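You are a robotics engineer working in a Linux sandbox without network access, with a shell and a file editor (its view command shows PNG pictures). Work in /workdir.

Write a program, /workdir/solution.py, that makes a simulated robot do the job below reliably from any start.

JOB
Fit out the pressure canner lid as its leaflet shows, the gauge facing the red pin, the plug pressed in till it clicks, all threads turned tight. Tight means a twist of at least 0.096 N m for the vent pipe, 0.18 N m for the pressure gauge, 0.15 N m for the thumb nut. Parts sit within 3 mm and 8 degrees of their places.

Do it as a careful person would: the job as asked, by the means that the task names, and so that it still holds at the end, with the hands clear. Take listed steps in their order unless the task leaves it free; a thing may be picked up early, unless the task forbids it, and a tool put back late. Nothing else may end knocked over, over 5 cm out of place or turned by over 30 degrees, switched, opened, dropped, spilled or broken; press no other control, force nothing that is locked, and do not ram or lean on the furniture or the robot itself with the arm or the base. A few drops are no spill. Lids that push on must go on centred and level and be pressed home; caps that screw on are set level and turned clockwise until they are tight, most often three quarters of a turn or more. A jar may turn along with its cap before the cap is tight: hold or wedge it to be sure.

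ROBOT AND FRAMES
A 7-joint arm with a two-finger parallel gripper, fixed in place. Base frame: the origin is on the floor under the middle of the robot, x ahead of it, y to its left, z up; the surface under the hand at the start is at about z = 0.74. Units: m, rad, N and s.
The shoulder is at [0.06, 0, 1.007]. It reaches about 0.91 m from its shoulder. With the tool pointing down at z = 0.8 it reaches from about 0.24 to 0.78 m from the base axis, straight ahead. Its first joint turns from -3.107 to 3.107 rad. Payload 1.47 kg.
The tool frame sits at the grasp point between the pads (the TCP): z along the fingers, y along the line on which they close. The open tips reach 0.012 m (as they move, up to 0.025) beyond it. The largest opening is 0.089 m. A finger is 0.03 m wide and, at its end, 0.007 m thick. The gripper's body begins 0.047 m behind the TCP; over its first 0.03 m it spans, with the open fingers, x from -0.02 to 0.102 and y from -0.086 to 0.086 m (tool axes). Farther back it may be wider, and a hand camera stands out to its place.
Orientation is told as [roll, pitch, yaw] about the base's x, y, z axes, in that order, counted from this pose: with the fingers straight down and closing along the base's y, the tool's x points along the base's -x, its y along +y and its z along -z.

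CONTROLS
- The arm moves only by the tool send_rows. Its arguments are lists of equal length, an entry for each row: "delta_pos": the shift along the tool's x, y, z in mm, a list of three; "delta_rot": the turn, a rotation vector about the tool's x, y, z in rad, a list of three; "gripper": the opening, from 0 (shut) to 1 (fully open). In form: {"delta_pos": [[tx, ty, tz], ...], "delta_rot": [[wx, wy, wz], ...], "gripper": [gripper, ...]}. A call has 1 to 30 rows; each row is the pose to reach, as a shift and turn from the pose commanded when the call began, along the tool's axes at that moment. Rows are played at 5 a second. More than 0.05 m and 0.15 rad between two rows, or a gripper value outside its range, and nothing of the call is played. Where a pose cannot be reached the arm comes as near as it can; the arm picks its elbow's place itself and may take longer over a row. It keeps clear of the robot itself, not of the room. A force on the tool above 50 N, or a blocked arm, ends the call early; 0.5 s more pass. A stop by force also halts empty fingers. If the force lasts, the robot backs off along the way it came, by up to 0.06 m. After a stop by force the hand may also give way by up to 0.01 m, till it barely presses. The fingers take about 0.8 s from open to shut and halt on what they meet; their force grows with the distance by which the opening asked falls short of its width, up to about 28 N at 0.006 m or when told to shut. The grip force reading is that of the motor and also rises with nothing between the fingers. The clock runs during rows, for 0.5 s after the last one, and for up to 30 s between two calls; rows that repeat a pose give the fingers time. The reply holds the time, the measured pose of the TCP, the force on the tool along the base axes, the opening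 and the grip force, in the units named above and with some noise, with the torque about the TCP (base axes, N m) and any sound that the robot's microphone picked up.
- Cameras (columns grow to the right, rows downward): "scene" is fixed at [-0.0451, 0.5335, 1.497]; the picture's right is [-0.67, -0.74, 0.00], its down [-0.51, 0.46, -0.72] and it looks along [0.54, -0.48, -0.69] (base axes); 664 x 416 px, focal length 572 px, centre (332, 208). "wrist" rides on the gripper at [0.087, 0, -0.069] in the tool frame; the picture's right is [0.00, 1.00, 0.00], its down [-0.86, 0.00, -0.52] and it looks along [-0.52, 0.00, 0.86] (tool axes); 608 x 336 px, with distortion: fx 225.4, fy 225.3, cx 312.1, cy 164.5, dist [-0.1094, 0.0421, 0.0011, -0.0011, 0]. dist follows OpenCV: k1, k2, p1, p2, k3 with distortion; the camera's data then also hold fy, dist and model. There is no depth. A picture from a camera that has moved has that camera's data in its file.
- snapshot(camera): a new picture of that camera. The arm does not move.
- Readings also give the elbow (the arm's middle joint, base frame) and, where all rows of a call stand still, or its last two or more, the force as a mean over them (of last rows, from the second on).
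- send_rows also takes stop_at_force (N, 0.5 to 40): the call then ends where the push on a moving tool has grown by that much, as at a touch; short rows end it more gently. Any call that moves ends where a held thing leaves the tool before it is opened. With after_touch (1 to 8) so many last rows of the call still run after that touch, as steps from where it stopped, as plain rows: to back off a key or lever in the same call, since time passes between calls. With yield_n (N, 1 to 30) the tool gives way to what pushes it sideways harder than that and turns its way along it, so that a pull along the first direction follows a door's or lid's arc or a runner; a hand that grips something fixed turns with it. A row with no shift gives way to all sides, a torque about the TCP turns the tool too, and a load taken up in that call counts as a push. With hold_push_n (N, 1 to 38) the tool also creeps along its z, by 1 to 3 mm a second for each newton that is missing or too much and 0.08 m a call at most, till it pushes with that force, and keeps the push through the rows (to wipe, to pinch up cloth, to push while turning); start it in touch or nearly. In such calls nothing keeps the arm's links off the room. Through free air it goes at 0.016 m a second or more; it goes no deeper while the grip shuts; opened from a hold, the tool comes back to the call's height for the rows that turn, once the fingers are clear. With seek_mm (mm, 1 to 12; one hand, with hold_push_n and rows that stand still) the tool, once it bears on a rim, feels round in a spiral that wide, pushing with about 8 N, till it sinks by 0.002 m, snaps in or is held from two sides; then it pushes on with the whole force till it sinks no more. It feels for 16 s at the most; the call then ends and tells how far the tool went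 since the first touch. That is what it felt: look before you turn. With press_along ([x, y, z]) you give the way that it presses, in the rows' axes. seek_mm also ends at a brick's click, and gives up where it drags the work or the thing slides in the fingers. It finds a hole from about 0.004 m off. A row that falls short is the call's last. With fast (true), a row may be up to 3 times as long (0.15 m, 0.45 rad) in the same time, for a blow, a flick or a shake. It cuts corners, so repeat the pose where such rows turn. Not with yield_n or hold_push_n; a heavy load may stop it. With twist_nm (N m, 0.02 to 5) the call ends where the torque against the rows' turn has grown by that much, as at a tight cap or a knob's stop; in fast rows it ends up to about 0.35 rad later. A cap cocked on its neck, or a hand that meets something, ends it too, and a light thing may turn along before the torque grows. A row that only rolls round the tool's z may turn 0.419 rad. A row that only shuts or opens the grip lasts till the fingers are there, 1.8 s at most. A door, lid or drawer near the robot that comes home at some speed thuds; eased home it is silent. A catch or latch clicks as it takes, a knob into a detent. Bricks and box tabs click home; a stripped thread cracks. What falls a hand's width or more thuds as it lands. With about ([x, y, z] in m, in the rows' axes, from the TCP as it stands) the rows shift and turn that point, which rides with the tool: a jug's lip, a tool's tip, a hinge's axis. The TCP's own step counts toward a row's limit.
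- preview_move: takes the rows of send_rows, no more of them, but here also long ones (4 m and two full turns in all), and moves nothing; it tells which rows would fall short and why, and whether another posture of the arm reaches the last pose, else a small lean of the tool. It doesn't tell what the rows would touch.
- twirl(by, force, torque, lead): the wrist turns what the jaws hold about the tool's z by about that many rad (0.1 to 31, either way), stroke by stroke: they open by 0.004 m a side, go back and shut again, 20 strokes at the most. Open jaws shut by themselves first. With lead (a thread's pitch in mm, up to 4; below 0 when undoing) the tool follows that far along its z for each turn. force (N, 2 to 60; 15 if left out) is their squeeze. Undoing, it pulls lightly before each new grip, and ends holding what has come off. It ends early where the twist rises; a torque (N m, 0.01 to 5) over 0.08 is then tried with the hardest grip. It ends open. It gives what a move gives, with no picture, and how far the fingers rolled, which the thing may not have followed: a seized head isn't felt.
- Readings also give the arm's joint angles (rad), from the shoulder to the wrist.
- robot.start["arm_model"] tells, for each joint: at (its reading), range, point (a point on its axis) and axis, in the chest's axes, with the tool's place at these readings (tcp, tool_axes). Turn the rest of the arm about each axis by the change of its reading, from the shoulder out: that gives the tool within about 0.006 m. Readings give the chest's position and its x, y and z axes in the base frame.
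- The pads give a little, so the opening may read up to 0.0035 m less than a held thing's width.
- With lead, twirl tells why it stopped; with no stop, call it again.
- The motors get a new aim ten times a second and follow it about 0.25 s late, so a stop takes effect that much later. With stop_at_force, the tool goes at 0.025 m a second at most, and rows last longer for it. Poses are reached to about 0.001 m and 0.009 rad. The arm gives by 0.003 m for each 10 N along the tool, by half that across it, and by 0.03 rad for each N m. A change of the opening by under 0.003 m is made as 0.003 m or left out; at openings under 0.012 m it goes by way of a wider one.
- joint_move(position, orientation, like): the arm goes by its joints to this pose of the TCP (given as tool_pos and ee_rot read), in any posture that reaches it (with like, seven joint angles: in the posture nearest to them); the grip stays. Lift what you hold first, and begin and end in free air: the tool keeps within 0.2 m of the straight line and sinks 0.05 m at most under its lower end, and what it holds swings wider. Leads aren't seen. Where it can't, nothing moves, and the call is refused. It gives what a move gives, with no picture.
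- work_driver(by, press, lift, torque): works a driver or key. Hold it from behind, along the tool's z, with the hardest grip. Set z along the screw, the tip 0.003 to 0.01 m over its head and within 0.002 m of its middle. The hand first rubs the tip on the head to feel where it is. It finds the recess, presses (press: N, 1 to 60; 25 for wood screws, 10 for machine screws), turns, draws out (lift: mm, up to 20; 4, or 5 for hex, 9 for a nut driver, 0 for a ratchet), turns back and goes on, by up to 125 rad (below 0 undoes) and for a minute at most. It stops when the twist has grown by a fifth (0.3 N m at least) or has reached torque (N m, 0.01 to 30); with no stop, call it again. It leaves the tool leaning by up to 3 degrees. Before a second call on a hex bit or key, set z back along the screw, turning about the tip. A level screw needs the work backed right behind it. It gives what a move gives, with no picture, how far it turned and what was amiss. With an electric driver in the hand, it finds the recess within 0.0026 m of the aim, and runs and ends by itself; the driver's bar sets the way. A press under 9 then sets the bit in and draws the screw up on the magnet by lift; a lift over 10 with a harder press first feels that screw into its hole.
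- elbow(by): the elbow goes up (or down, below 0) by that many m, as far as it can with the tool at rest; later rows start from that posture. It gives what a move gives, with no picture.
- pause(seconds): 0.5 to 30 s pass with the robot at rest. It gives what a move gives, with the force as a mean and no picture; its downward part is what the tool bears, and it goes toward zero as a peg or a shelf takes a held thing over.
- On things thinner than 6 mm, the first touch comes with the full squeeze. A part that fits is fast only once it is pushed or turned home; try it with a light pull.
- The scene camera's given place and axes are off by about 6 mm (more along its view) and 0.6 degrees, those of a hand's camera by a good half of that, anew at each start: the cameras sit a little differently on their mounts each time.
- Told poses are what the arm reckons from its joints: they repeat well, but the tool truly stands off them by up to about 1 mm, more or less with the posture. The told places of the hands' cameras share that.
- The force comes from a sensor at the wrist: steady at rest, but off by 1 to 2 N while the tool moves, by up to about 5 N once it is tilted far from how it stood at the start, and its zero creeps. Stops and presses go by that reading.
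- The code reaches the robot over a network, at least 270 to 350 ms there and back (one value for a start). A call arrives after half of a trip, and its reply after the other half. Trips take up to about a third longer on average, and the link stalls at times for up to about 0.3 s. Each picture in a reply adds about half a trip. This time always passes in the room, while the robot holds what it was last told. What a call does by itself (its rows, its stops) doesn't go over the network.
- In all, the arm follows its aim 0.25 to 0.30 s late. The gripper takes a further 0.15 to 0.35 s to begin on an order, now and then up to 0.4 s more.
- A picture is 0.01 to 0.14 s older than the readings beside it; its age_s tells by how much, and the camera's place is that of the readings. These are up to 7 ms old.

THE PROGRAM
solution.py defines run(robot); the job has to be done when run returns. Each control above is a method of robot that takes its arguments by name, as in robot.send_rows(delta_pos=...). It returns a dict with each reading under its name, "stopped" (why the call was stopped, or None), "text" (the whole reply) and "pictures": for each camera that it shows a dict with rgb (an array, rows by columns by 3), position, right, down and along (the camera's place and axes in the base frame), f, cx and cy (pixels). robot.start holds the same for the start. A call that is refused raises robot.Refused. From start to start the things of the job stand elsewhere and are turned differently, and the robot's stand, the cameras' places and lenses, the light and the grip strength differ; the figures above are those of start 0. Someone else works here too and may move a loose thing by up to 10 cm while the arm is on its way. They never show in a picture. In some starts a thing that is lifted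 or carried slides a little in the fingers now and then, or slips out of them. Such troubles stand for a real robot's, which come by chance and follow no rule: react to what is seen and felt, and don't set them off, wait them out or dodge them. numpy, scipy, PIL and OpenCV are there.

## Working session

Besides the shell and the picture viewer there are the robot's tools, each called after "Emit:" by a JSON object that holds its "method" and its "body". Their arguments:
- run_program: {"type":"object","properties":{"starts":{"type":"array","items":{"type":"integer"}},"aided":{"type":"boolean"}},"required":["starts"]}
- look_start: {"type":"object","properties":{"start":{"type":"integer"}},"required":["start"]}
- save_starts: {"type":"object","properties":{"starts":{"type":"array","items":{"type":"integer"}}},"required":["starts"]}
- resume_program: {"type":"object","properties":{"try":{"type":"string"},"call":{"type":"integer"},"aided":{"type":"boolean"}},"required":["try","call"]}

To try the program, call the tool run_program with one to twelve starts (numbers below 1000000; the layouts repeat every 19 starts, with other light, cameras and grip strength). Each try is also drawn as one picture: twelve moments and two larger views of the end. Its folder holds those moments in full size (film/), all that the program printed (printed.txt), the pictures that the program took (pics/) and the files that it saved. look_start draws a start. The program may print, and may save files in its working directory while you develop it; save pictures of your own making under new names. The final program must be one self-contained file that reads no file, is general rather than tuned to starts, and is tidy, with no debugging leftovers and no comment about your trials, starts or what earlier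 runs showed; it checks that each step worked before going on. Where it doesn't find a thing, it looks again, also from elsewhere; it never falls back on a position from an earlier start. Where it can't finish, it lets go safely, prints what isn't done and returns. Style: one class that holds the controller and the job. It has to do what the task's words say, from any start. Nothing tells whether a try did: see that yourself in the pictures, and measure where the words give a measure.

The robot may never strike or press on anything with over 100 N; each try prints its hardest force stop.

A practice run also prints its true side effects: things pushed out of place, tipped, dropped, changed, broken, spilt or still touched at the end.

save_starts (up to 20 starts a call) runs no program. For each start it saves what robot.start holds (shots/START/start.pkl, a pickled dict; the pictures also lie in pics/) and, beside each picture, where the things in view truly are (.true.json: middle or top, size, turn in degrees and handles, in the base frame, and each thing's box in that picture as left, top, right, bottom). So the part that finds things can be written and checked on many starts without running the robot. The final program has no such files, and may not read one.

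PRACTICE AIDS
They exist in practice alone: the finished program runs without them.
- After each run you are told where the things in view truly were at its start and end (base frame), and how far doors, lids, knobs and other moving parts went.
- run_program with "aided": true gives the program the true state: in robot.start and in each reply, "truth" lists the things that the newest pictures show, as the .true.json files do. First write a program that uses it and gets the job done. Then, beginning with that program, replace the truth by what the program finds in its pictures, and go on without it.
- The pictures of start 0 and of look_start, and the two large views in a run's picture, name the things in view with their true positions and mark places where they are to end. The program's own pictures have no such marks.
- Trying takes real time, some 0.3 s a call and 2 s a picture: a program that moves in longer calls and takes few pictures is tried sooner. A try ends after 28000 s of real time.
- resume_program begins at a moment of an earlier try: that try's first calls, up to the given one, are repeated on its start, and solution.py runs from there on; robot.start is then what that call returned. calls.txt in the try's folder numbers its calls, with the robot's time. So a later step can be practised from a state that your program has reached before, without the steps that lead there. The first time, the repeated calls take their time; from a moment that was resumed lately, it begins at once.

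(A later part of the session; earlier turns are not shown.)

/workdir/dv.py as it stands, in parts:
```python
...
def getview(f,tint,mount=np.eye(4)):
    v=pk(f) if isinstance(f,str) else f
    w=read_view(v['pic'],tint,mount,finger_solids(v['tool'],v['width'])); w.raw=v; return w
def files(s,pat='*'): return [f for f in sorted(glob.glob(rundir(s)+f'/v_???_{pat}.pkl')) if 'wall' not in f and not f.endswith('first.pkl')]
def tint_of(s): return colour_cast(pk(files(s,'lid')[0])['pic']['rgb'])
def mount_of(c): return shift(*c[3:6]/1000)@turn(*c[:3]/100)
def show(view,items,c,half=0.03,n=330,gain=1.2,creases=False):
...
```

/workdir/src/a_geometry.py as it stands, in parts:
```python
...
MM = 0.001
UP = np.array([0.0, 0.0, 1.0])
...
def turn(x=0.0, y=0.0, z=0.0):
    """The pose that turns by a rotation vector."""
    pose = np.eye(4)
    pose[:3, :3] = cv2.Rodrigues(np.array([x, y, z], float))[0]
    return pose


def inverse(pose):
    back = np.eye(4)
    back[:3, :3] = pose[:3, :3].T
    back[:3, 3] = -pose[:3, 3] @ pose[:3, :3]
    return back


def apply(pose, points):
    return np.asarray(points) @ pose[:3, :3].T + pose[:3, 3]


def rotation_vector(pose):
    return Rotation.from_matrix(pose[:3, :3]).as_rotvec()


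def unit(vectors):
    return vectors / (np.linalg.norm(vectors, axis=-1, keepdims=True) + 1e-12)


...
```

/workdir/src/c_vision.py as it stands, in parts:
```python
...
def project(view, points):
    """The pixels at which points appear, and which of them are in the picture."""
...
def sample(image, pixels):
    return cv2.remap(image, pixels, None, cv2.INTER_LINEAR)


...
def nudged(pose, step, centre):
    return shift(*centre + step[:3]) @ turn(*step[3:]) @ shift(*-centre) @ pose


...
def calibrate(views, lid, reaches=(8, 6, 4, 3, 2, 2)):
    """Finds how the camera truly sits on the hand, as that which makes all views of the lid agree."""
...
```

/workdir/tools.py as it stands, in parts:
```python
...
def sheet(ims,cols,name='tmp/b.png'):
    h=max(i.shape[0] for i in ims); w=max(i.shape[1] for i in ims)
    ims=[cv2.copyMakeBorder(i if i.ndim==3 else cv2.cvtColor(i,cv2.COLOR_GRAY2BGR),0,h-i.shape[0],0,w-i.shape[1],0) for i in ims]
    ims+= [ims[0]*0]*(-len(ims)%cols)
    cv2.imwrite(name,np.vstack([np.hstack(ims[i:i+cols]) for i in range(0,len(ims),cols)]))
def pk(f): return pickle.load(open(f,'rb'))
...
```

```bash
cd /workdir && cat src/a_geometry.py src/b_arm.py
```

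```text
"""Fits out a pressure canner lid: handle, thumb nut, plug, lock pin, vent pipe, weights, washer, gauge.

Poses are 4 x 4 matrices in the base frame. A part's own frame has its origin in the middle of its
underside and z along its axis, as it stands on the finished lid.
"""
import itertools
from types import SimpleNamespace

import cv2
import numpy as np
from scipy.spatial.transform import Rotation

MM = 0.001
UP = np.array([0.0, 0.0, 1.0])
TABLE_TOP = 0.74


# ---------------------------------------------------------------- poses

def shift(x=0.0, y=0.0, z=0.0):
    pose = np.eye(4)
    pose[:3, 3] = x, y, z
    return pose


def turn(x=0.0, y=0.0, z=0.0):
    """The pose that turns by a rotation vector."""
    pose = np.eye(4)
    pose[:3, :3] = cv2.Rodrigues(np.array([x, y, z], float))[0]
    return pose


def inverse(pose):
    back = np.eye(4)
    back[:3, :3] = pose[:3, :3].T
    back[:3, 3] = -pose[:3, 3] @ pose[:3, :3]
    return back


def apply(pose, points):
    return np.asarray(points) @ pose[:3, :3].T + pose[:3, 3]


def rotation_vector(pose):
    return Rotation.from_matrix(pose[:3, :3]).as_rotvec()


def unit(vectors):
    return vectors / (np.linalg.norm(vectors, axis=-1, keepdims=True) + 1e-12)


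def wrap(angle, period=2 * np.pi):
    return (angle + period / 2) % period - period / 2


def bearing(vector):
    return np.arctan2(vector[1], vector[0])


def tool_pose(point, azimuth, tilt=0.0):
    """The hand pointing down with its camera toward the azimuth; a positive tilt raises the camera."""
    return shift(*point) @ turn(z=azimuth) @ turn(y=-tilt) @ turn(x=np.pi)


# ---------------------------------------------------------------- shapes, as convex solids (sizes in mm)

TABLE, WOOD, BRASS, RED, BLACK, GREY, ANY, STEEL = range(8)


def solid(lower, upper, colour, place):
    """The solid between two outlines, as its corners and the planes of its faces."""
    lower, upper = (apply(place, np.array(rim, float) * MM) for rim in (lower, upper))
    axis = place[:3, 2]
    walls = unit(np.cross(np.roll(lower, -1, 0) - lower, upper - lower))
    offsets = np.r_[(walls * lower).sum(1), -axis @ lower[0], axis @ upper[0]]
    return SimpleNamespace(lower=lower, upper=upper, normals=np.vstack([walls, -axis, axis]), offsets=offsets, colour=colour)


def drum(radius, bottom, top, colour, upper=None, corners=28, at=(0, 0), place=np.eye(4)):
    angles = np.arange(corners) * 2 * np.pi / corners
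    rims = [np.c_[at[0] + r * np.cos(angles), at[1] + r * np.sin(angles), np.full(corners, z)]
            for r, z in ((radius, bottom), (upper or radius, top))]
    return solid(*rims, colour, place)


def block(length, width, bottom, top, colour, at=(0, 0), place=np.eye(4)):
    rim = np.array([[1, 1], [-1, 1], [-1, -1], [1, -1]]) * [length / 2, width / 2] + at
    return solid(np.c_[rim, [bottom] * 4], np.c_[rim, [top] * 4], colour, place)


def mouth(radius, height, colour=BLACK, at=(0, 0)):
    """The opening of a bore, drawn on the face that it lies in."""
    return drum(radius, height - 0.03, height + 0.03, colour, at=at)


PLUG_AT, VENT_AT, LOCK_AT, GAUGE_AT = (-38, 65.8), (-38, -65.8), (-70, 0), (66, 0)
DIAL = shift(z=43 * MM) @ turn(y=np.pi / 2)
SHAPES = {
    "lid": [drum(126, 0, 8, GREY, corners=48), drum(116, 8, 24, GREY, upper=110, corners=48),
            drum(110, 24, 34, GREY, upper=95, corners=48),
            *[block(16, 22, 0, 8, GREY, at=(131, 0), place=turn(z=k * np.pi / 3)) for k in range(6)],
            *[drum(12, 34, 45.5, GREY, corners=16, at=at) for at in (PLUG_AT, VENT_AT, LOCK_AT, GAUGE_AT)],
            mouth(4.85, 45.5, at=PLUG_AT), mouth(5.1, 45.5, at=VENT_AT), mouth(4, 45.5, at=LOCK_AT),
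            drum(4.7, 45.5, 55, BRASS, at=GAUGE_AT), drum(3, 34, 72, GREY, corners=12)],
    "leaflet": [block(2, 420, 0, 321, GREY, place=turn(y=0.465))],
    "board": [block(230, 56, 0, 18, WOOD), drum(4.6, 18, 27, WOOD, corners=12, at=(80, 0))],
    "rest": [block(44, 44, 0, 5, WOOD), block(42, 10, 5, 15, WOOD)],
    "handle": [block(22, 28, 0, 18, BLACK), block(22, 76, 18, 32, BLACK)],
    "nut": [drum(12, 0, 10, BRASS), drum(12, 10, 13, BRASS, upper=9.3)],
    "plug": [drum(4.2, 0, 9, BLACK), drum(10, 9, 17.5, BLACK), drum(10, 17.5, 19, BLACK, upper=8.5)],
    "pin": [drum(3.3, 0, 11, STEEL), drum(7.5, 11, 21, RED), drum(7.5, 21, 22, RED, upper=6.5)],
    "vent pipe": [drum(4.5, 0, 6, BRASS), drum(11, 6, 17, BRASS, corners=6), drum(3.5, 17, 42, BRASS)],
    "regulator": [drum(17, 0, 5, STEEL), drum(8.7, 5, 26, STEEL), drum(9, 26, 38, BLACK), drum(9, 38, 40, BLACK, upper=7.5)],
    "ring": [drum(19, 0, 9, STEEL), mouth(10, 9, ANY), mouth(10, 0, ANY)],
    "washer": [drum(12, 0, 3, GREY), mouth(5.2, 3, ANY), mouth(5.2, 0, ANY)],
    "gauge": [drum(11, 0, 12, BRASS, corners=6), drum(5, 12, 18, BRASS),
              drum(26, -8.5, 10, STEEL, corners=40, place=DIAL), drum(24.5, -10, -8.5, STEEL, upper=26, corners=40, place=DIAL)],
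}


def kind_of(name):
    return "ring" if name.endswith("ring") else name


def cast(solids, eye, targets, up=UP):
    """For the rays from the eye through the targets: how far they get (1 at the target), and the colour met.

    Polished steel looks grey where it mirrors the ceiling, and can have any colour elsewhere.
    """
    rays = targets - eye
    depth, colour = np.full(len(rays), np.inf), np.full(len(rays), ANY)
    for body in solids:
        slope = rays @ body.normals.T
        slope[np.abs(slope) < 1e-12] = 1e-12
        reach = (body.offsets - body.normals @ eye) / slope
        entries = np.where(slope < 0, reach, -np.inf)
        entry = entries.max(1)
        hit = (entry < np.where(slope > 0, reach, np.inf).min(1)) & (entry > 0) & (entry < depth)
        depth[hit], colour[hit] = entry[hit], body.colour
        if body.colour == STEEL:
            incoming, normals = unit(rays[hit]), body.normals[entries[hit].argmax(1)]
            mirrored = incoming - 2 * (incoming * normals).sum(1, keepdims=True) * normals
            colour[hit] = np.where(mirrored @ up > 0.1, GREY, ANY)
    return depth, colour


def strew(starts, ends, spacing):
    """Points along line segments, with each one's direction."""
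    counts = np.maximum(1, np.round(np.linalg.norm(ends - starts, axis=1) / spacing)).astype(int)
    which = np.repeat(np.arange(len(counts)), counts)
    share = (np.arange(len(which)) - (np.cumsum(counts) - counts)[which] + 0.5) / counts[which]
    return starts[which] + share[:, None] * (ends - starts)[which], unit(ends - starts)[which]


def outline(solids, pose, eye, spacing):
    """The edges seen from the eye: points, directions across them, and the colours behind and ahead."""
    eye, starts, ends = apply(inverse(pose), eye), [], []
    for body in solids:
        facing = body.normals[:-2] @ eye > body.offsets[:-2]
        seams = facing != np.roll(facing, 1)
        starts += [body.lower, body.upper, body.lower[seams]]
        ends += [np.roll(body.lower, -1, 0), np.roll(body.upper, -1, 0), body.upper[seams]]
    points, along = strew(np.vstack(starts), np.vstack(ends), spacing)
    seen = cast(solids, eye, points)[0] > 1 - 0.2 * MM / np.linalg.norm(points - eye, axis=1)
    points, across = points[seen], unit(np.cross(along[seen], points[seen] - eye))
    behind, ahead = (cast(solids, eye, points + side * 0.1 * MM * across, pose[2, :3])[1] for side in (-1, 1))
    return apply(pose, points), across @ pose[:3, :3].T, behind, ahead


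def skin(solids, spacing):
    """Points spread over the surfaces of the solids."""
    rings = []
    for body in solids:
        levels = np.linspace(0, 1, int(np.linalg.norm(body.upper[0] - body.lower[0]) / spacing) + 2)
        rings += [body.lower + level * (body.upper - body.lower) for level in levels]
        for rim in (body.lower, body.upper):
            middle = rim.mean(0)
            rings += [middle + share * (rim - middle)
                      for share in np.linspace(0, 1, int(np.linalg.norm(rim[0] - middle) / spacing) + 2)]
    points = strew(np.vstack(rings), np.vstack([np.roll(ring, -1, 0) for ring in rings]), spacing / 2)[0]
    return points[np.unique(np.round(points / spacing), axis=0, return_index=True)[1]]


SKINS = {kind: skin(solids, {"lid": 6, "board": 4, "leaflet": 12}.get(kind, 2) * MM) for kind, solids in SHAPES.items()}
MIDDLES = {kind: (points.min(0) + points.max(0)) / 2 for kind, points in SKINS.items()}


# ---------------------------------------------------------------- the arm and the hand

FULL_OPENING = 0.0888
CAMERA_AT, CAMERA_AIM = np.array([0.087, 0, -0.069]), np.array([-0.52, 0, 0.854])


def read_arm(start):
    model, chest = start["arm_model"], shift(*start["chest position"])
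    chest[:3, :3] = np.transpose(start["chest axes"])
    tool = shift(*model["tcp"])
    tool[:3, :3] = np.transpose(model["tool_axes"])
    return SimpleNamespace(joints=np.array(model["at"]), limits=np.array(model["range"]), tool=chest @ tool,
                           points=apply(chest, model["point"]), axes=unit(np.array(model["axis"])) @ chest[:3, :3].T)


def chain(arm, joints):
    """The tool's pose at these joint angles, and each joint's place and axis."""
    pose, points, axes = np.eye(4), [], []
    for point, axis, angle in zip(arm.points, arm.axes, joints - arm.joints):
        points.append(apply(pose, point))
        axes.append(pose[:3, :3] @ axis)
        link = turn(*axis * angle)
        link[:3, 3] = point - link[:3, :3] @ point
        pose = pose @ link
    return pose @ arm.tool, np.array(points), np.array(axes)


def solve(arm, goal, seed):
    """Joint angles near the seed that reach the goal well within the arm's range, or None."""
    joints = np.array(seed, float)
    for _ in range(40):
        pose, points, axes = chain(arm, joints)
        error = np.r_[goal[:3, 3] - pose[:3, 3], 0.3 * cv2.Rodrigues(goal[:3, :3] @ pose[:3, :3].T)[0].ravel()]
        if np.linalg.norm(error) < 0.3 * MM and abs(joints[2]) < 0.02:
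            joints = wrap(joints)
            free = np.minimum(joints - arm.limits[:, 0], arm.limits[:, 1] - joints).min() > 0.25
            bent = np.linalg.norm(points[5] - points[1]) < 0.635 and joints[5] > 0.25
            return joints if free and bent else None
        slopes = np.vstack([np.cross(axes, pose[:3, 3] - points).T, 0.3 * axes.T, np.eye(7)[2]])
        step = np.linalg.solve(slopes.T @ slopes + 2e-4 * np.eye(7), slopes.T @ np.r_[error, -joints[2]])
        joints += step * 0.5 / max(0.5, np.abs(step).max())
        joints[3] = max(joints[3], 0.55)
    return None


def postures(arm, goal):
    """The elbow-up postures that reach the goal, one for each way of bending the wrist."""
    azimuth = bearing(goal[:3, 3] - 0.2 * goal[:3, 2] - arm.points[0])
    roll = wrap(azimuth - bearing(goal[:3, 0]))
    side = np.sign(np.cross([np.cos(azimuth), np.sin(azimuth), 0], goal[:3, 2])[2])
    twists = (0, 1.6 * side) if goal[2, 2] > -0.75 else (0,)
    found = [solve(arm, goal, [azimuth, 0.3, 0, 1.8, twist, 1.3, roll]) for twist in twists]
    return [joints for joints in found if joints is not None]


def tip_depth(width):
    """How far the fingertips reach beyond the TCP at this opening."""
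    return np.sqrt(0.055 ** 2 - (width / 2 - 0.0089) ** 2) - 0.0301


def hand_boxes(width, opening):
    """Lower and upper corners of boxes round the hand, whose fingers move between the width and the opening."""
    tip, inner, outer = tip_depth(width) / MM, width / 2 / MM, opening / 2 / MM
    fingers = [[(-15, inner, tip - 14), (15, outer + 8, tip)],
               [(-16, inner, tip - 40), (16, outer + 13, tip - 14)],
               [(-22, inner, tip - 110), (22, max(outer + 44, 66), tip - 40)]]
    fingers += [[(low[0], -high[1], low[2]), (high[0], -low[1], high[2])] for low, high in fingers]
    body = [[(-29, -54, -80), (29, 54, -43)], [(-58, -54, -150), (42, 54, -78)], [(-45, -45, -290), (45, 45, -150)],
            [(25, -25, -115), (85, 25, -78)], [(69, -25, -103), (107, 25, -65)]]
    return np.array(fingers + body) * MM


def box_corners(boxes):
    picks = np.indices((2, 2, 2)).reshape(3, -1).T
    return boxes[:, picks, np.arange(3)].reshape(-1, 3)


def box_gap(boxes, points):
    """The distance from the boxes to the nearest of the points, up to 30 mm."""
    points = points[np.all((points > boxes.min((0, 1)) - 0.03) & (points < boxes.max((0, 1)) + 0.03), axis=1)][:, None]
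    outside = np.maximum(np.maximum(boxes[:, 0] - points, points - boxes[:, 1]), 0)
    return np.sqrt((outside ** 2).sum(2).min(initial=0.03 ** 2))


def clearance(tool, boxes, points):
    """How near the boxes, which ride with the tool, come to the table or to the points."""
    return min(apply(tool, box_corners(boxes))[:, 2].min() - TABLE_TOP, box_gap(boxes, apply(inverse(tool), points)))


def aloft(pose, height):
    """The pose raised to at least this height, and drawn toward the robot the more it is raised."""
    rise = max(height - pose[2, 3], 0)
    return shift(*rise * UP - 0.5 * max(rise - 0.05, 0) * unit(pose[:3, 3] * [1, 1, 0])) @ pose


def finger_solids(tool, width):
    """What the hand hides from its own camera."""
    return [block(*(high - low)[:2], low[2], high[2], BLACK, at=(low + high)[:2] / 2, place=tool)
            for low, high in hand_boxes(width, width)[:6] / MM]
```

```bash
cd /workdir && cat src/c_vision.py src/d_motion.py
```

```text
# ---------------------------------------------------------------- pictures

# For TABLE ... GREY: the usual log(red / green), log(blue / green) and log brightness against the table, and their spread.
TONES = np.array([[-0.11, -0.16, -0.1], [0.25, -0.33, 0], [0.22, -0.95, -0.1], [0.9, -0.1, -0.2], [0, -0.03, -0.9], [0.01, -0.02, 0.25]], np.float32)
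SPREADS = np.array([[0.025, 0.03, 0.4], [0.06, 0.11, 0.5], [0.11, 0.22, 0.5], [0.22, 0.1, 0.5], [0.045, 0.06, 0.33], [0.03, 0.035, 0.38]], np.float32)


def tones_of(rgb):
    logs = np.log(cv2.GaussianBlur(rgb.astype(np.float32), (0, 0), 0.9) + 10)
    return np.dstack([logs[..., 0] - logs[..., 1], logs[..., 2] - logs[..., 1], logs.mean(2)])


def colour_cast(rgb):
    """How far the camera shifts the tint of the table, which is the least red of the large things in view."""
    tints = tones_of(rgb)[::2, ::2, :2].reshape(-1, 2)
    middle = np.median(tints[tints[:, 0] < np.percentile(tints[:, 0], 8)], axis=0)
    for _ in range(6):
        middle = np.median(tints[np.linalg.norm(tints - middle, axis=1) < 0.06], axis=0)
    return middle - TONES[TABLE, :2]


def read_view(picture, tint, mount=np.eye(4), hand=()):
    """A picture with its camera, and with each pixel's share of each colour."""
    tones = tones_of(picture["rgb"])
    tones[..., :2] -= tint
    table = (np.linalg.norm(tones[..., :2] - TONES[TABLE, :2], axis=2) < 0.05).astype(np.float32) + 1e-3
    tones[..., 2] -= cv2.blur(table * tones[..., 2], (121, 121)) / cv2.blur(table, (121, 121))
    odds = np.dstack([(1 + (((tones - tone) / spread) ** 2).sum(2) / 5) ** -4 / spread.prod() for tone, spread in zip(TONES, SPREADS)])
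    told = shift(*picture["position"])
    told[:3, :3] = np.transpose([picture["right"], picture["down"], picture["along"]])
    return SimpleNamespace(told=told, camera=told @ mount, hand=hand, shares=odds / odds.sum(2, keepdims=True),
                           rgb=cv2.GaussianBlur(picture["rgb"].astype(np.float32), (0, 0), 0.6),
                           focal=np.array([picture["f"], picture.get("fy", picture["f"])]),
                           centre=np.array([picture["cx"], picture["cy"]]), lens=picture.get("dist", [0] * 5))


def project(view, points):
    """The pixels at which points appear, and which of them are in the picture."""
    local = apply(inverse(view.camera), points)
    depth = np.maximum(local[..., 2], 1e-3)
    x, y = local[..., 0] / depth, local[..., 1] / depth
    (k1, k2, p1, p2, k3), square = view.lens, x * x + y * y
    bend = 1 + square * (k1 + square * (k2 + square * k3))
    pixels = np.stack([x * bend + 2 * p1 * x * y + p2 * (square + 2 * x * x),
                       y * bend + 2 * p2 * x * y + p1 * (square + 2 * y * y)], -1) * view.focal + view.centre
    inside = (square < 4) & np.all((pixels > 1) & (pixels < np.array(view.rgb.shape[1::-1]) - 2), axis=-1)
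    return pixels.astype(np.float32), inside


def sample(image, pixels):
    return cv2.remap(image, pixels, None, cv2.INTER_LINEAR)


def find_edges(view, kind, pose, reach, blockers=(), creases=False):
    """Looks across each edge of a shape for that edge in the picture, up to so many pixels away."""
    eye = view.camera[:3, 3]
    points, across, behind, ahead = outline(SHAPES[kind], pose, eye, (5 if kind in ("lid", "board") else 1.5) * MM)
    keep = project(view, points)[1] & ((behind != ahead) | creases & (behind != ANY))
    keep[keep] = cast([*view.hand, *blockers], eye, points[keep])[0] > 0.99
    if not keep.any():
        return None
    points, across, behind, ahead = points[keep], across[keep], behind[keep], ahead[keep]
    pixel = np.linalg.norm(points - eye, axis=1) / view.focal[0]
    steps = np.arange(-2 * reach - 4, 2 * reach + 5) / 2
    pixels = project(view, points[:, None] + steps[:, None] * (pixel[:, None] * across)[:, None])[0]
    rgb, shares, rows = sample(view.rgb, pixels), sample(view.shares, pixels), np.arange(len(points))
    slope = np.linalg.norm(rgb[:, 2:] - rgb[:, :-2], axis=2) / (rgb[:, 4:-4].mean((1, 2))[:, None] + 20)

    def agreement(colour, other, span):
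        own, foreign = (shares[rows, span, np.minimum(c, GREY)] for c in (colour, other))
        return np.where((colour == ANY)[:, None], 1 - 0.8 * foreign, 0.1 + 0.9 * own)

    likely = agreement(behind, ahead, slice(0, -8)) * agreement(ahead, behind, slice(8, None))
    left, middle, right = slope[:, 2:-4], slope[:, 3:-3], slope[:, 4:-2]
    strength = likely * middle / (middle + 0.08) * (middle >= np.maximum(left, right))
    best = (strength * np.exp(-0.5 * (steps[4:-4] / reach) ** 2)).argmax(1)
    left, middle, right = left[rows, best], middle[rows, best], right[rows, best]
    miss = steps[4 + best] + np.clip(0.25 * (right - left) / np.maximum(2 * middle - left - right, 1e-6), -0.25, 0.25)
    return SimpleNamespace(points=points, across=across, pixel=pixel, miss=miss, strength=strength[rows, best],
                           colours=np.minimum(behind, ahead))


def pull(edges, centre):
    """By how many pixels a shift, and a turn about the centre, move each edge across itself."""
    return np.hstack([edges.across, np.cross(edges.points - centre, edges.across)]) / edges.pixel[:, None]


def best_step(slopes, found, reach, leeway):
    """The robust least-squares step that brings edges to where they were found."""
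    miss, strength = (np.concatenate([getattr(edges, key) for edges in found]) for key in ("miss", "strength"))
    step = np.zeros(len(leeway))
    for scale in (reach, reach / 2, reach / 4, reach / 4):
        weights = strength ** 2 / (1 + ((miss - slopes @ step) / (scale + 0.1)) ** 2)
        step = np.linalg.solve(slopes.T * weights @ slopes + np.diag(leeway ** -2.0), slopes.T * weights @ miss)
    return step


def nudged(pose, step, centre):
    return shift(*centre + step[:3]) @ turn(*step[3:]) @ shift(*-centre) @ pose


FLAT, FREE = np.eye(6)[[0, 1, 5]], np.eye(6)


def fit(views, kind, pose, freedom, reaches=(5, 4, 3, 2, 2), **options):
    """Moves a shape onto its edges in the views; returns its pose and how well its edges are then matched (0 to 1)."""
    leeway = np.abs(freedom) @ ([3 * MM] * 3 + [0.1] * 3)
    for reach in reaches:
        centre = apply(pose, MIDDLES[kind])
        found = [edges for edges in (find_edges(view, kind, pose, reach, **options) for view in views) if edges]
        if not found:
            return pose, 0.0
        slopes = np.vstack([pull(edges, centre) for edges in found]) @ freedom.T
        step = best_step(slopes, found, reach, leeway)
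        pose = nudged(pose, step @ freedom, centre)
    miss, strength = (np.concatenate([getattr(edges, key) for edges in found]) for key in ("miss", "strength"))
    return pose, float(np.mean(strength * np.exp(-0.5 * ((miss - slopes @ step) / 0.8) ** 2)))


def calibrate(views, lid, reaches=(8, 6, 4, 3, 2, 2)):
    """Finds how the camera truly sits on the hand, as that which makes all views of the lid agree."""
    mount = np.eye(4)
    for reach in reaches:
        found, slopes = [], []
        for view in views:
            edges = find_edges(view, "lid", lid, reach)
            if edges:
                axes = np.kron(np.eye(2), view.camera[:3, :3])
                found.append(edges)
                slopes.append(np.hstack([pull(edges, lid[:3, 3]) @ FLAT.T, -pull(edges, view.camera[:3, 3]) @ axes]))
        step = best_step(np.vstack(slopes), found, reach, np.array([5 * MM, 5 * MM, 0.1] + [2 * MM] * 3 + [0.005] * 3))
        lid, mount = nudged(lid, step[:3] @ FLAT, lid[:3, 3]), mount @ shift(*step[3:6]) @ turn(*step[6:])
        for view in views:
            view.camera = view.told @ mount
    return mount, lid


class CannerFitter:
    """Moves the robot, keeps track of where things are, and does the job step by step."""

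    def __init__(self, robot):
        self.robot = robot
        self.reading = robot.start
        self.arm = read_arm(robot.start)
        self.opening = FULL_OPENING
        self.mount = np.eye(4)
        self.poses = {}
        self.room = np.zeros((0, 3))
        self.load = np.zeros((0, 2, 3))

    # ------------------------------------------------------------ moving

    @property
    def tool(self):
        pose = shift(*self.reading["tool_pos"])
        pose[:3, :3] = Rotation.from_euler("xyz", self.reading["ee_rot"]).as_matrix() * [-1, 1, -1]
        return pose

    @property
    def joints(self):
        return np.array(self.reading["joint angles"])

    def glide(self, goal, step=0.02, turn_step=0.1, rest=0, **guards):
        """Moves the tool along a straight line; tells whether it went all the way."""
        move = inverse(self.tool) @ goal
        offset, spin = move[:3, 3], rotation_vector(move)
        rows = int(np.clip(np.ceil(max(np.linalg.norm(offset) / step, np.linalg.norm(spin) / turn_step)), 1, 30 - rest))
        shares = np.minimum(np.arange(1, rows + rest + 1) / rows, 1)[:, None]
        self.reading = self.robot.send_rows(delta_pos=(shares * offset / MM).tolist(), delta_rot=(shares * spin).tolist(),
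                                            gripper=[self.opening / FULL_OPENING] * len(shares), **guards)
        return not self.reading["stopped"] and np.linalg.norm(self.tool[:3, 3] - goal[:3, 3]) < 3 * MM

    def grip(self, opening):
        self.opening = min(opening, FULL_OPENING)
        self.glide(self.tool, rest=2)
        return self.reading["grip_width"]

    def obstacles(self, *except_for):
        return np.vstack([self.room] + [apply(pose, SKINS[kind_of(name)]) for name, pose in self.poses.items()
                                        if name not in except_for])

    def arm_is_clear(self, joints, points):
        places = chain(self.arm, joints)[1]
        balls = places[5] + np.linspace(0, 1, 6)[:, None] * (places[3] - places[5])
        points = points[points[:, 2] > balls[:, 2].min() - 0.075]
        return balls[:, 2].min() > TABLE_TOP + 0.075 and not (np.linalg.norm(points[:, None] - balls, axis=2) < 0.075).any()

    def path_is_clear(self, start, end, points, margin):
        width = self.reading["grip_width"]
        boxes = np.vstack([hand_boxes(width, width), self.load])
        for joints in np.linspace(start, end, int(np.abs(end - start).max() / 0.06) + 3)[1:]:
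            if clearance(chain(self.arm, joints)[0], boxes, points) < margin or not self.arm_is_clear(joints, points):
                return False
        return True

    def travel(self, goal, joints, *carried):
        """Goes to a pose by the lowest way that is clear; tells whether it got there."""
        points = self.obstacles(*carried)
        for rise in (0, 0.02, 0.05, 0.09, 0.14, 0.2, 0.28):
            height = min(self.tool[2, 3], goal[2, 3]) + rise
            high = [aloft(pose, height) for pose in (self.tool, goal)]
            turning = [solve(self.arm, pose, seed) for pose, seed in zip(high, (self.joints, joints))]
            turning[0] = self.joints if turning[0] is None and np.allclose(high[0], self.tool) else turning[0]
            if turning[0] is None or turning[1] is None or not self.path_is_clear(*turning, points, 12 * MM):
                continue
            if self.path_is_clear(turning[1], joints, points, 0.5 * MM):
                break
        else:
            return False
        if not np.allclose(high[0], self.tool) and not self.glide(high[0]):
            return False
        try:
            self.reading = self.robot.joint_move(position=high[1][:3, 3].tolist(), like=turning[1].tolist(),
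                                                 orientation=Rotation.from_matrix(high[1][:3, :3] * [-1, 1, -1]).as_euler("xyz").tolist())
        except self.robot.Refused as refusal:
            print("refused", refusal)
            return False
        return not self.reading["stopped"] and self.glide(goal, rest=1)

    # ------------------------------------------------------------ looking

    def look(self, target, distance, others=(), *carried):
        """Takes a picture of the target from a side that the other views don't have."""
        points, width = self.obstacles(*carried), self.reading["grip_width"]
        boxes = np.vstack([hand_boxes(width, width), self.load])
        options = []
        for azimuth, tilt in itertools.product(np.radians(range(0, 360, 30)), np.radians([-15, 0, 20, 45, 65])):
            pose = tool_pose(target, azimuth, tilt) @ shift(*-(CAMERA_AT + distance * CAMERA_AIM))
            eye = apply(pose, CAMERA_AT)
            likeness = max((unit(eye - target) @ unit(view.eye - target) for view in others), default=0)
            for joints in postures(self.arm, pose):
                options.append((8 * max(likeness - 0.7, 0) + 0.15 * np.abs(joints - self.joints).max() + 0.4 * abs(tilt), pose, joints))
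        for _, pose, joints in sorted(options, key=lambda option: option[0]):
            if clearance(pose, boxes, points) > 12 * MM and self.travel(pose, joints, *carried):
                return self.picture()
        return None
```

```bash
cd /workdir && cat dv.py tools.py truthpose.py collect.py
```

```text
from tools import *
import time,sys,os
from scipy.optimize import least_squares
for f in ('src/a_geometry','src/b_arm','src/c_vision','truthpose'):
    if os.path.exists(f+'.py'): exec(open(f+'.py').read())
np.set_printoptions(suppress=True,linewidth=200,precision=3)
def rundir(s): return glob.glob(f'runs/01[456]_start{s}')[0]
def getview(f,tint,mount=np.eye(4)):
    v=pk(f) if isinstance(f,str) else f
    w=read_view(v['pic'],tint,mount,finger_solids(v['tool'],v['width'])); w.raw=v; return w
def files(s,pat='*'): return [f for f in sorted(glob.glob(rundir(s)+f'/v_???_{pat}.pkl')) if 'wall' not in f and not f.endswith('first.pkl')]
def tint_of(s): return colour_cast(pk(files(s,'lid')[0])['pic']['rgb'])
def mount_of(c): return shift(*c[3:6]/1000)@turn(*c[:3]/100)
def show(view,items,c,half=0.03,n=330,gain=1.2,creases=False):
    c=np.array(c,float); eye=view.camera[:3,3]; a=unit(c-eye); r=unit(np.cross(a,UP)); d=np.cross(a,r); D=np.linalg.norm(c-eye)
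    g=(np.arange(n)-(n-1)/2)/n*2*half
    im=cv2.remap(np.ascontiguousarray(view.raw['pic']['rgb'][...,::-1]),project(view,c+g[None,:,None]*r+g[:,None,None]*d)[0],None,cv2.INTER_CUBIC)
    im=(255*(im/255.)**(1/gain)).astype(np.uint8)
    for kind,pose in items:
        P,A,b,h=outline(SHAPES[kind],pose,eye,half/14); Q=P[(b!=h)|creases]-eye; Q=Q*D/(Q@a)[:,None]
        for x,y in zip(Q@r/2/half*n+(n-1)/2,Q@d/2/half*n+(n-1)/2): cv2.circle(im,(int(x*16),int(y*16)),14,(255,0,255),-1,cv2.LINE_AA,4)
    return im
import pickle, json, numpy as np, cv2
def load(s):
    d=pickle.load(open(f'shots/{s}/start.pkl','rb'))
    t=json.load(open(f'shots/{s}/pics/000_scene.true.json'))['things']
    return d,t
import glob
def proj(pic,P):
    P=np.atleast_2d(P)-pic['position']; z=P@pic['along']; x=P@pic['right']/z; y=P@pic['down']/z
    if 'dist' in pic:
        k1,k2,p1,p2,k3=pic['dist']; r2=x*x+y*y; f=1+k1*r2+k2*r2*r2
        x,y=x*f+2*p1*x*y+p2*(r2+2*x*x), y*f+p1*(r2+2*y*y)+2*p2*x*y
    return np.c_[pic['cx']+pic['f']*x,pic['cy']+pic.get('fy',pic['f'])*y]
def virt(pic,c,half=0.04,n=440,up=(0,0,1),grid=True,gain=1.0):
    """perspective view aimed at c, with a 5 mm tick scale at c's depth"""
    c=np.array(c,float); a=c-pic['position']; a/=np.linalg.norm(a); r=np.cross(a,up); r/=np.linalg.norm(r); d=np.cross(a,r)
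    g=(np.arange(n)-(n-1)/2)/n*2*half
    P=c+g[None,:,None]*r+g[:,None,None]*d
    uv=proj(pic,P.reshape(-1,3)).reshape(n,n,2).astype(np.float32)
    im=cv2.remap(np.ascontiguousarray(pic['rgb'][...,::-1]),uv[...,0],uv[...,1],cv2.INTER_CUBIC)
    if gain!=1: im=(255*(im/255.)**(1/gain)).astype(np.uint8)
    if grid:
        for k in np.arange(-0.1,0.1,0.005):
            i=int(round(k/2/half*n+(n-1)/2)); L=10 if round(k*1000)%10==0 else 5
            cv2.line(im,(i,0),(i,L),(255,255,0)); cv2.line(im,(0,i),(L,i),(255,255,0))
        cv2.putText(im,'el %.0f d %.0f'%(np.degrees(np.arcsin(-a[2])),1000*np.linalg.norm(c-pic['position'])),(15,n-8),0,0.5,(255,255,0))
    return im
def sheet(ims,cols,name='tmp/b.png'):
    h=max(i.shape[0] for i in ims); w=max(i.shape[1] for i in ims)
    ims=[cv2.copyMakeBorder(i if i.ndim==3 else cv2.cvtColor(i,cv2.COLOR_GRAY2BGR),0,h-i.shape[0],0,w-i.shape[1],0) for i in ims]
    ims+= [ims[0]*0]*(-len(ims)%cols)
    cv2.imwrite(name,np.vstack([np.hstack(ims[i:i+cols]) for i in range(0,len(ims),cols)]))
def pk(f): return pickle.load(open(f,'rb'))
def alltruth(s):
    T={}
    for c in ('scene','wrist'):
        for x in json.load(open(f'shots/{s}/pics/000_{c}.true.json'))['things']:
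            L=T.setdefault(x['name'],[])
            if not any(y['centre']==x['centre'] for y in L): L.append(x)
    return T
NAMES={'lid handle':'handle','lock pin':'pin','regulator weight':'regulator','weight ring':'ring','gauge washer':'washer','thumb nut':'nut','safety plug':'plug','vent pipe':'vent pipe','pressure gauge':'gauge','fittings board':'board','pressure canner lid':'lid','washer rest':'rest','canner lid leaflet':'leaflet'}
def true_pose(t):
    k=NAMES[t['name']]; c=t['centre']; yaw=np.radians(t['yaw']); tilt=np.radians(t['tilt'])
    if k=='leaflet': return shift(c[0],c[1],0.74)@turn(z=yaw+np.pi/2)@shift(x=-0.072)
    h={'handle':32,'pin':22,'regulator':40,'ring':9,'washer':3,'nut':13,'plug':19,'vent pipe':42,'gauge':69,'board':27,'lid':72,'rest':15}[k]*MM
    P=shift(*c)@turn(z=yaw)@turn(x=tilt)@turn(z={'handle':np.pi/2,'lid':np.pi/2,'board':np.pi/2,'gauge':-np.pi/2,'rest':np.pi/2}.get(k,0))@shift(z=-h/2)
    if t['tilt'] in (0,180) and abs(t['foot_top_z'][0]-0.74)<1e-4: P[2,3]=0.74+(h if t['tilt'] else 0)
    return P
def true_poses(truth,P):
    for t in truth:
        if t['name'] not in NAMES: continue
        k=NAMES[t['name']]; p=true_pose(t)
        if k=='ring':
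            near=[n for n in ('first ring','second ring') if n in P and np.linalg.norm(P[n][:3,3]-p[:3,3])<0.005]
            free=[n for n in ('first ring','second ring') if n not in P]
            if not near+free: continue
            k=(near+free)[0]
        P[k]=p
    return P
import pickle
class Dev(CannerFitter):
    n=0; tag=''
    def picture(s):
        r=s.robot.snapshot(camera='wrist'); pic=dict(r['pictures']['wrist'])
        true_poses(r['truth'],s.poses)
        for t in r['truth']:
            if 'rail' in t['name']: s.rails[tuple(t['centre'])]=apply(shift(*t['centre'][:2],0.74)@turn(z=np.radians(t['yaw'])),skin([block(t['size'][0]/MM,t['size'][1]/MM,0,46,WOOD)],0.008))
        s.room=np.vstack([s.wall]+list(s.rails.values()))
        pickle.dump(dict(pic=pic,truth=r['truth'],tool=s.tool,width=s.reading['grip_width'],joints=s.joints),open(f'v_{s.n:03d}_{s.tag}.pkl','wb')); s.n+=1
        return SimpleNamespace(eye=np.array(pic['position']))
def run(robot):
    s=Dev(robot); s.rails={}
    pickle.dump({k:v for k,v in robot.start.items()},open('start.pkl','wb'))
    true_poses(robot.start['truth'],s.poses); P=s.poses
    s.wall=np.zeros((0,3))
    if 'lid' not in P:
        a=np.radians(45); c=np.mean([P[k][:3,3] for k in ('handle','nut','regulator','washer','pin','plug','vent pipe','gauge')],0); c[2]=0.74
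        P['leaflet']=shift(*c)@turn(z=a)@shift(x=0.167); s.tag='first'; s.look(c,0.38)
    L=P['lid']; P.setdefault('leaflet',L@shift(x=0.167))
    s.wall=apply(P['leaflet'],skin([block(10,1200,0,600,GREY,at=(148,0)),block(80,1200,280,340,GREY,at=(105,0))],0.025)); s.room=s.wall
    views=[]; s.tag='lid'
    for d in (0.3,0.2,0.16,0.16):
        views.append(s.look(apply(L,[0,0,0.04]),d,views))
    for tag,spots in (('left',((-0.1,0.22),(0.1,0.22))),('right',((0.08,-0.2),(-0.12,-0.18)))):
        views=[]; s.tag=tag
        for u,v in spots+spots[:1]:
            views.append(s.look(apply(L,[u,v,0]),0.25,views))
    for name in sorted([k for k in P if k not in('lid','board','rest','leaflet')],key=lambda k:apply(inverse(L),P[k][:3,3])[1]):
        views=[]; s.tag=name.replace(' ','_')
        for k in range(2):
            v=s.look(apply(P[name],SKINS[kind_of(name)].mean(0)),0.15,views)
            if v: views.append(v)
    s.tag='wall'
    for z in (0.2,0.42):
        g=tool_pose(apply(L,[0.03,0,z]),bearing(L[:3,0]),1.5); q=postures(s.arm,g)
        if q and s.travel(g,q[0]): s.picture()
```

```bash
cd /workdir && cat t3.py; cat > t6.py <<'E'
from dv import *
cals=pk('tmp/cals.pkl')
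for s in range(100,119):
    t0=time.time()
    tint=tint_of(s); V=[getview(f,tint) for f in files(s,'lid')]
    t1=time.time()
    c,L=cals[s]
    L0=nudged(L,np.array([0.003,-0.002,0,0,0,0.02]),L[:3,3])
    m,L1=calibrate(V,L0)
    d=inverse(L)@L1
    print(s,'mount',m[:3,3]/MM,rotation_vector(m)*100,'ref',c[3:6],c[:3],'lid',d[:3,3]/MM,np.degrees(rotation_vector(d)[2]).round(2),round(t1-t0,2),round(time.time()-t1,2))
E
python3 t6.py
```

```text
from dv import *
from scipy.ndimage import map_coordinates
# bundle adjustment on hole centres only, to get reference calibrations and lid geometry
def circ(c,r,a): return np.c_[c[0]+r*np.cos(a),c[1]+r*np.sin(a),c[2]+0*a]
def calp(pic,c):
    B=np.c_[pic['right'],pic['down'],pic['along']]; q=dict(pic)
    q['position']=pic['position']+B@c[3:6]/1000; B=B@cv2.Rodrigues(c[:3]/100)[0]
    q['right'],q['down'],q['along']=B.T; return q
def measure(pic,g,L,c,r,rng):
    a=np.linspace(0,2*np.pi,20,endpoint=False); W=lambda p: proj(pic,apply(L,p*MM))
    uv=W(circ(c,r,a)); t=W(circ(c,r,a+0.01))-uv; n=unit(np.c_[t[:,1],-t[:,0]]); n*=np.sign(((W(circ(c,r*1.05,a))-uv)*n).sum(1))[:,None]
    s=np.arange(-rng,rng+.01,0.25); S=uv[:,None]+s[None,:,None]*n[:,None]
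    pr=map_coordinates(g,[S[...,1],S[...,0]],order=1,mode='nearest'); d=np.gradient(pr,axis=1)
    w=np.maximum(d-0.5*d.max(1,keepdims=True),0); o=(w*s).sum(1)/(w.sum(1)+1e-9)
    e=unit(pic['position']-apply(L,c*MM))
    ok=(d.max(1)>0.5)&(uv[:,0]>60)&(uv[:,0]<548)&(uv[:,1]>8)&(uv[:,1]<np.where(abs(uv[:,0]-312)<70,320,195))&(e[2]>0.55)&(np.linalg.norm(pic['position']-apply(L,c*MM))<0.33)
    return a[ok],(uv+o[:,None]*n)[ok],n[ok]
if __name__=='__main__':
  out={}
  for s in range(100,119):
    V=[pk(f) for f in sorted(glob.glob(rundir(s)+'/v_*')) if 'wall' not in f]; P={}
    for v in V[:5]: true_poses(v['truth'],P)
    G=[cv2.GaussianBlur(v['pic']['rgb'].astype(np.float32).mean(2),(0,0),0.6) for v in V]
    H=np.array([[-38,65.8,45.2,4.7],[-38,-65.8,45.6,4.95],[-70,0,45.2,3.9]])
    x=np.zeros(6+3+3)
    Lx=lambda x:P['lid']@shift(x[6]*MM,x[7]*MM)@turn(z=x[8]/100)
    for it,rng in enumerate((7,6,4,3,2,2)):
        M=[(i,k)+measure(calp(v['pic'],x),G[i],Lx(x),H[k,:3],H[k,3]+x[9+k],rng) for i,v in enumerate(V) for k in range(3)]
        M=[m for m in M if len(m[2])>12]
        def res(x):
            Q=[calp(v['pic'],x) for v in V]; L=Lx(x)
            return np.concatenate([((proj(Q[i],apply(L,circ(H[k,:3],H[k,3]+x[9+k],a)*MM))-uv)*n).sum(1) for i,k,a,uv,n in M]+[x[9:]*(30 if it<3 else 0.1),x[:6]*0.1])
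        r=least_squares(res,x,loss='soft_l1',f_scale=0.3); x=r.x
    print(s,np.round(x,2),len(M),'%.2f'%np.median(np.abs(r.fun))); out[s]=(x[:6],Lx(x))
  pickle.dump(out,open('tmp/cals.pkl','wb'))
100 mount [-0.005  1.097 -0.873] [-0.841 -0.325  2.526] ref [ 0.292  1.667 -2.541] [-0.626 -0.52   0.185] lid [0.442 0.284 0.   ] -1.09 0.26 0.33
101 mount [-0.014  0.46   7.635] [-0.109 -0.185 -1.474] ref [-1.542  0.999  5.719] [0.116 0.58  0.232] lid [ 1.006 -0.065  0.   ] 0.64 0.23 0.34
102 mount [-1.018 -0.541 -0.662] [-1.684 -0.05  -0.177] ref [ 0.493  1.052 -3.195] [-0.917 -0.807 -0.283] lid [ 1.203 -0.411  0.   ] -0.14 0.22 0.34
103 mount [ 3.389 -2.88   1.475] [ 0.468 -0.645  1.861] ref [ 2.378 -2.68   0.266] [ 0.496 -0.289 -0.336] lid [0.099 0.153 0.   ] -1.27 0.23 0.35
104 mount [2.289 3.153 0.654] [ 0.406 -0.114 -0.313] ref [1.866 2.06  0.35 ] [-0.009  0.089 -0.146] lid [-0.068  0.378  0.   ] 0.2 0.24 0.35
105 mount [ 1.617  2.156 -1.111] [-0.288 -0.184  2.161] ref [ 1.492  3.02  -2.836] [ 0.079 -0.152 -0.494] lid [0.341 0.231 0.   ] -1.32 0.23 0.36
106 mount [ 0.783 -4.606 -2.954] [-1.059 -1.067  1.756] ref [-0.584 -3.263 -5.257] [-0.515 -0.643 -0.856] lid [0.228 0.003 0.   ] -1.36 0.24 0.36
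107 mount [ 1.543 -3.178  4.728] [-0.913 -1.2    1.578] ref [ 1.028 -1.886  2.836] [-0.289 -1.155 -0.736] lid [ 0.184 -0.045  0.   ] -1.18 0.23 0.36
108 mount [3.016 0.803 5.564] [-0.479  0.285  2.302] ref [3.055 1.393 4.084] [-0.191  0.227  0.206] lid [0.323 0.207 0.   ] -0.99 0.24 0.36
109 mount [-0.639 -2.043 -1.674] [0.109 0.265 2.176] ref [ 0.05  -1.408 -4.117] [ 0.437 -0.176  0.399] lid [0.77  0.411 0.   ] -0.75 0.23 0.35
110 mount [-1.272 -2.641  1.239] [ 0.371  0.031 -2.038] ref [-1.937 -2.029 -0.956] [ 0.638  0.373 -0.096] lid [0.843 0.065 0.   ] 0.95 0.2 0.33
111 mount [-1.37  -1.447  4.999] [-0.41   0.564  1.867] ref [-1.735 -0.425  3.459] [ 0.058  0.685 -0.411] lid [0.299 0.078 0.   ] -1.16 0.22 0.34
112 mount [1.464 0.936 6.941] [ 0.014 -0.396 -1.307] ref [-0.874  1.589  4.049] [ 0.29   0.529 -0.224] lid [ 1.58  -0.021  0.   ] 0.25 0.22 0.32
113 mount [ 2.364  3.931 -0.345] [-0.806  0.64   1.638] ref [ 2.868  4.745 -1.494] [-0.445  0.441 -0.007] lid [0.394 0.085 0.   ] -0.75 0.22 0.34
114 mount [5.343 0.787 9.964] [-0.806 -0.311  2.245] ref [3.77  1.8   8.012] [-0.357  0.328 -0.257] lid [0.197 0.205 0.   ] -1.29 0.23 0.34
115 mount [-3.333 -4.212 -3.899] [-0.184  0.846  1.415] ref [-3.133 -3.557 -5.433] [ 0.089  0.578 -0.319] lid [0.386 0.159 0.   ] -0.84 0.23 0.36
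116 mount [0.627 1.65  1.722] [0.535 0.548 0.91 ] ref [0.307 1.525 0.623] [0.481 0.653 0.091] lid [0.252 0.384 0.   ] -0.4 0.24 0.36
117 mount [-3.046 -1.601 -1.496] [ 0.167 -0.275  1.257] ref [-3.29  -0.938 -2.981] [ 0.38  -0.244 -1.092] lid [0.312 0.252 0.   ] -1.15 0.24 0.37
118 mount [2.587 1.593 2.572] [-0.499 -0.044 -1.865] ref [3.09  2.794 1.014] [-0.009 -0.25   0.476] lid [ 0.234 -0.08   0.   ] 1.15 0.24 0.36
```

```bash
cd /workdir && cat > t7.py <<'E'
from dv import *
cals=pk('tmp/cals.pkl')
ims=[]
for s in (104,111):
    c,L=cals[s]; tint=tint_of(s)
    V=[getview(f,tint,mount_of(c)) for f in files(s)]
    # find views in which a lug is near and at low elevation
    cand=[]
    for v in V:
        for k in range(6):
            p=apply(L@turn(z=k*np.pi/3),[0.128,0,0.008]); px,ins=project(v,p[None]); e=v.camera[:3,3]-p
            if ins[0] and 60<px[0,0]<550 and 40<px[0,1]<190: cand.append((np.linalg.norm(e),unit(e)[2],unit(e*[1,1,0])@unit((p-L[:3,3])*[1,1,0]),v,p))
    cand=[c for c in cand if c[0]<0.24]
    cand.sort(key=lambda c:c[1])
    for d,el,fr,v,p in cand[:3]+cand[-1:]:
        print(d,el,fr); ims.append(show(v,[('lid',L)],p,0.03,440,creases=True))
sheet(ims,4)
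E
python3 t7.py
```

```text
0.2081833863887151 0.5165834522553712 0.5559182938366936
0.21149389723791737 0.5174916946293469 -0.7409087598395606
0.17714761233272494 0.5726723595656179 0.22683086384326828
0.2072043496368848 0.998299066117355 -0.877314435342825
0.23933894772319006 0.588661167178261 -0.8256943037424433
0.2380328583850946 0.5910316527716967 -0.8274516113726631
0.21149495937940943 0.603868987768475 0.38353824570635886
0.2029065963142397 0.9976280694580989 -0.758291189356206
```

View /workdir/tmp/b.png

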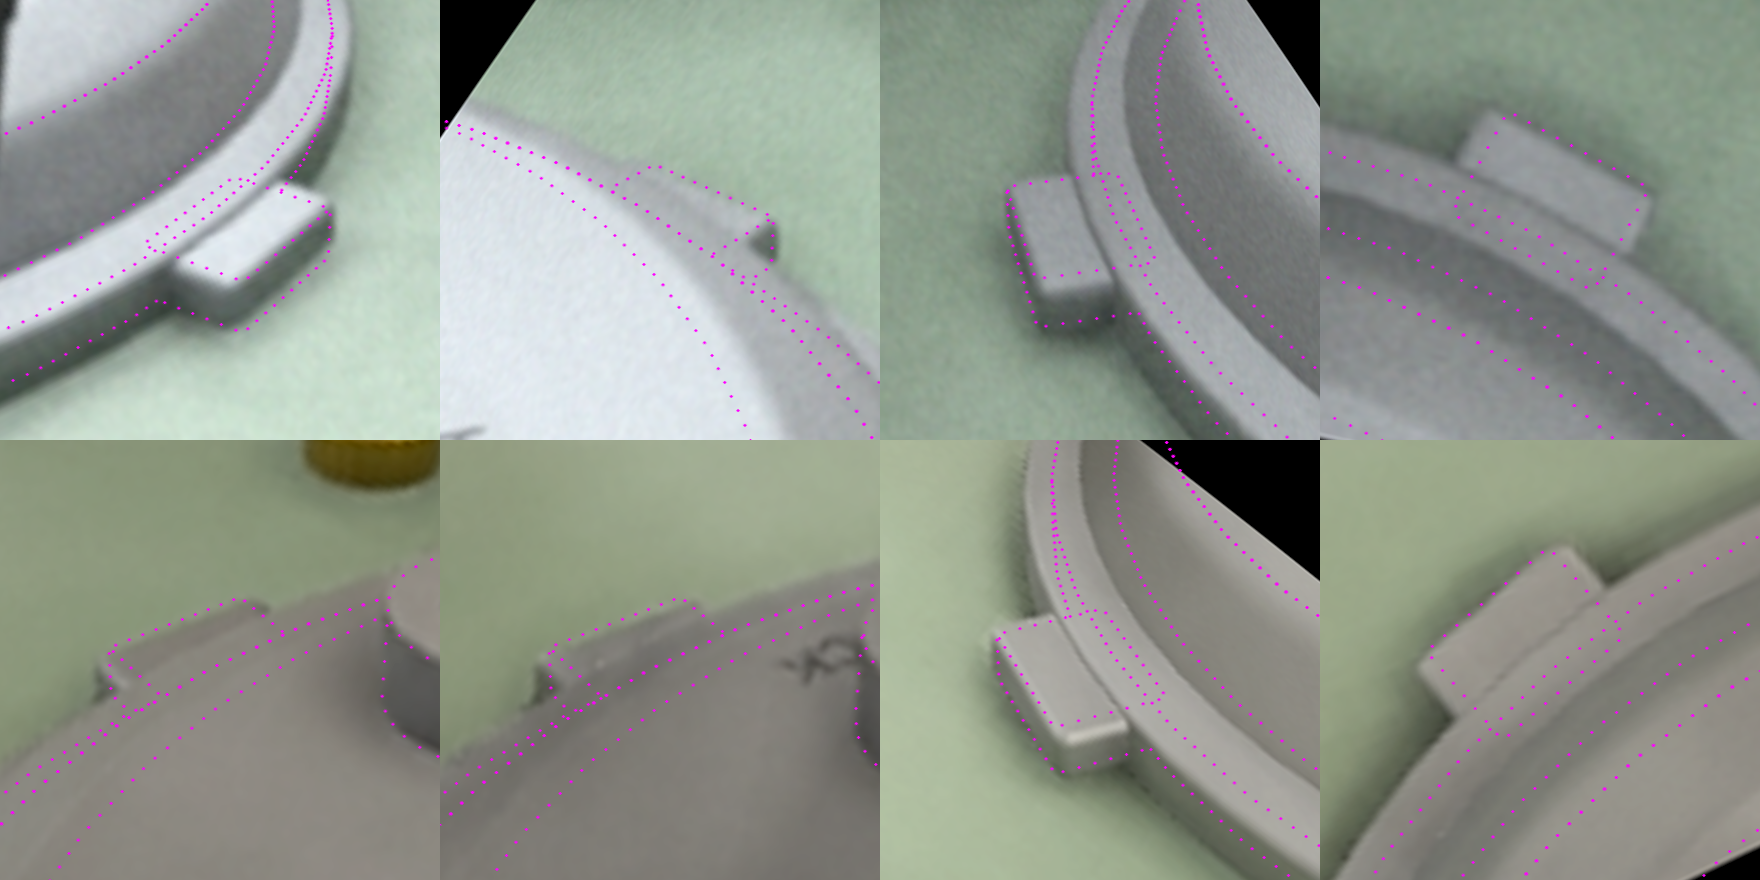

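```bash
cd /workdir && cat > t8.py <<'E'
from dv import *
cals=pk('tmp/cals.pkl')
R=np.arange(85,142,0.25); Z=np.arange(-3,42,0.25)
acc=np.zeros((len(Z),len(R))); cnt=np.zeros_like(acc)
for s in range(100,119):
    c,L=cals[s]; tint=tint_of(s)
    for f in files(s)[:14]:
        v=getview(f,tint,mount_of(c)); g=np.log(v.rgb+20); eye=v.camera[:3,3]
        for a in np.radians([20,40,80,100,140,160,200,220,260,280,320,340]):
            u=L[:3,:3]@[np.cos(a),np.sin(a),0]; p=L[:3,3]+u*0.115+UP*0.02
            px,ins=project(v,p[None])
            if not(ins[0] and 60<px[0,0]<550 and 30<px[0,1]<185) or np.linalg.norm(eye-p)>0.27: continue
            t=np.cross(UP,u); n=unit(np.cross(t,p-eye))
            P=L[:3,3]+R[None,:,None]*MM*u+Z[:,None,None]*MM*UP
            d=np.linalg.norm(sample(g,project(v,P+n*0.0004)[0])-sample(g,project(v,P-n*0.0004)[0]),axis=2)
            acc+=d/(d+0.06); cnt+=1
acc/=cnt; print(cnt.max())
im=cv2.applyColorMap((255*(acc-acc.min())/(acc.max()-acc.min())).astype(np.uint8)[::-1],cv2.COLORMAP_JET); im=cv2.resize(im,None,fx=5,fy=5)
for r in range(85,142,5): cv2.putText(im,str(r),(int((r-85)*20),890),0,0.5,(255,255,255)); cv2.line(im,(int((r-85)*20),880),(int((r-85)*20),900),(255,255,255))
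for z in range(0,42,5): cv2.putText(im,str(z),(0,int((42-z)*20)),0,0.5,(255,255,255))
cv2.imwrite('tmp/b.png',im)
from scipy.ndimage import maximum_filter
for i,j in zip(*np.where((acc==maximum_filter(acc,13))&(acc>acc.mean()))): print(R[j],Z[i],acc[i,j].round(3))
E
python3 t8.py
```

```text
478.0
125.0 -0.5 0.407
129.5 8.5 0.683
121.0 11.5 0.495
117.5 11.75 0.33
138.75 13.0 0.273
120.25 18.75 0.387
137.75 23.75 0.297
112.75 25.75 0.514
138.75 28.0 0.288
115.5 30.5 0.367
141.75 30.5 0.298
131.25 32.0 0.283
118.25 32.25 0.355
136.25 33.25 0.273
98.0 34.0 0.447
125.5 34.0 0.29
141.75 34.0 0.303
116.75 35.25 0.357
141.5 36.0 0.301
141.25 37.75 0.299
119.0 38.0 0.349
109.5 40.0 0.327
140.25 40.25 0.3
135.5 40.75 0.301
104.75 41.25 0.299
112.5 41.5 0.329
123.75 41.5 0.32
132.25 41.75 0.28
```

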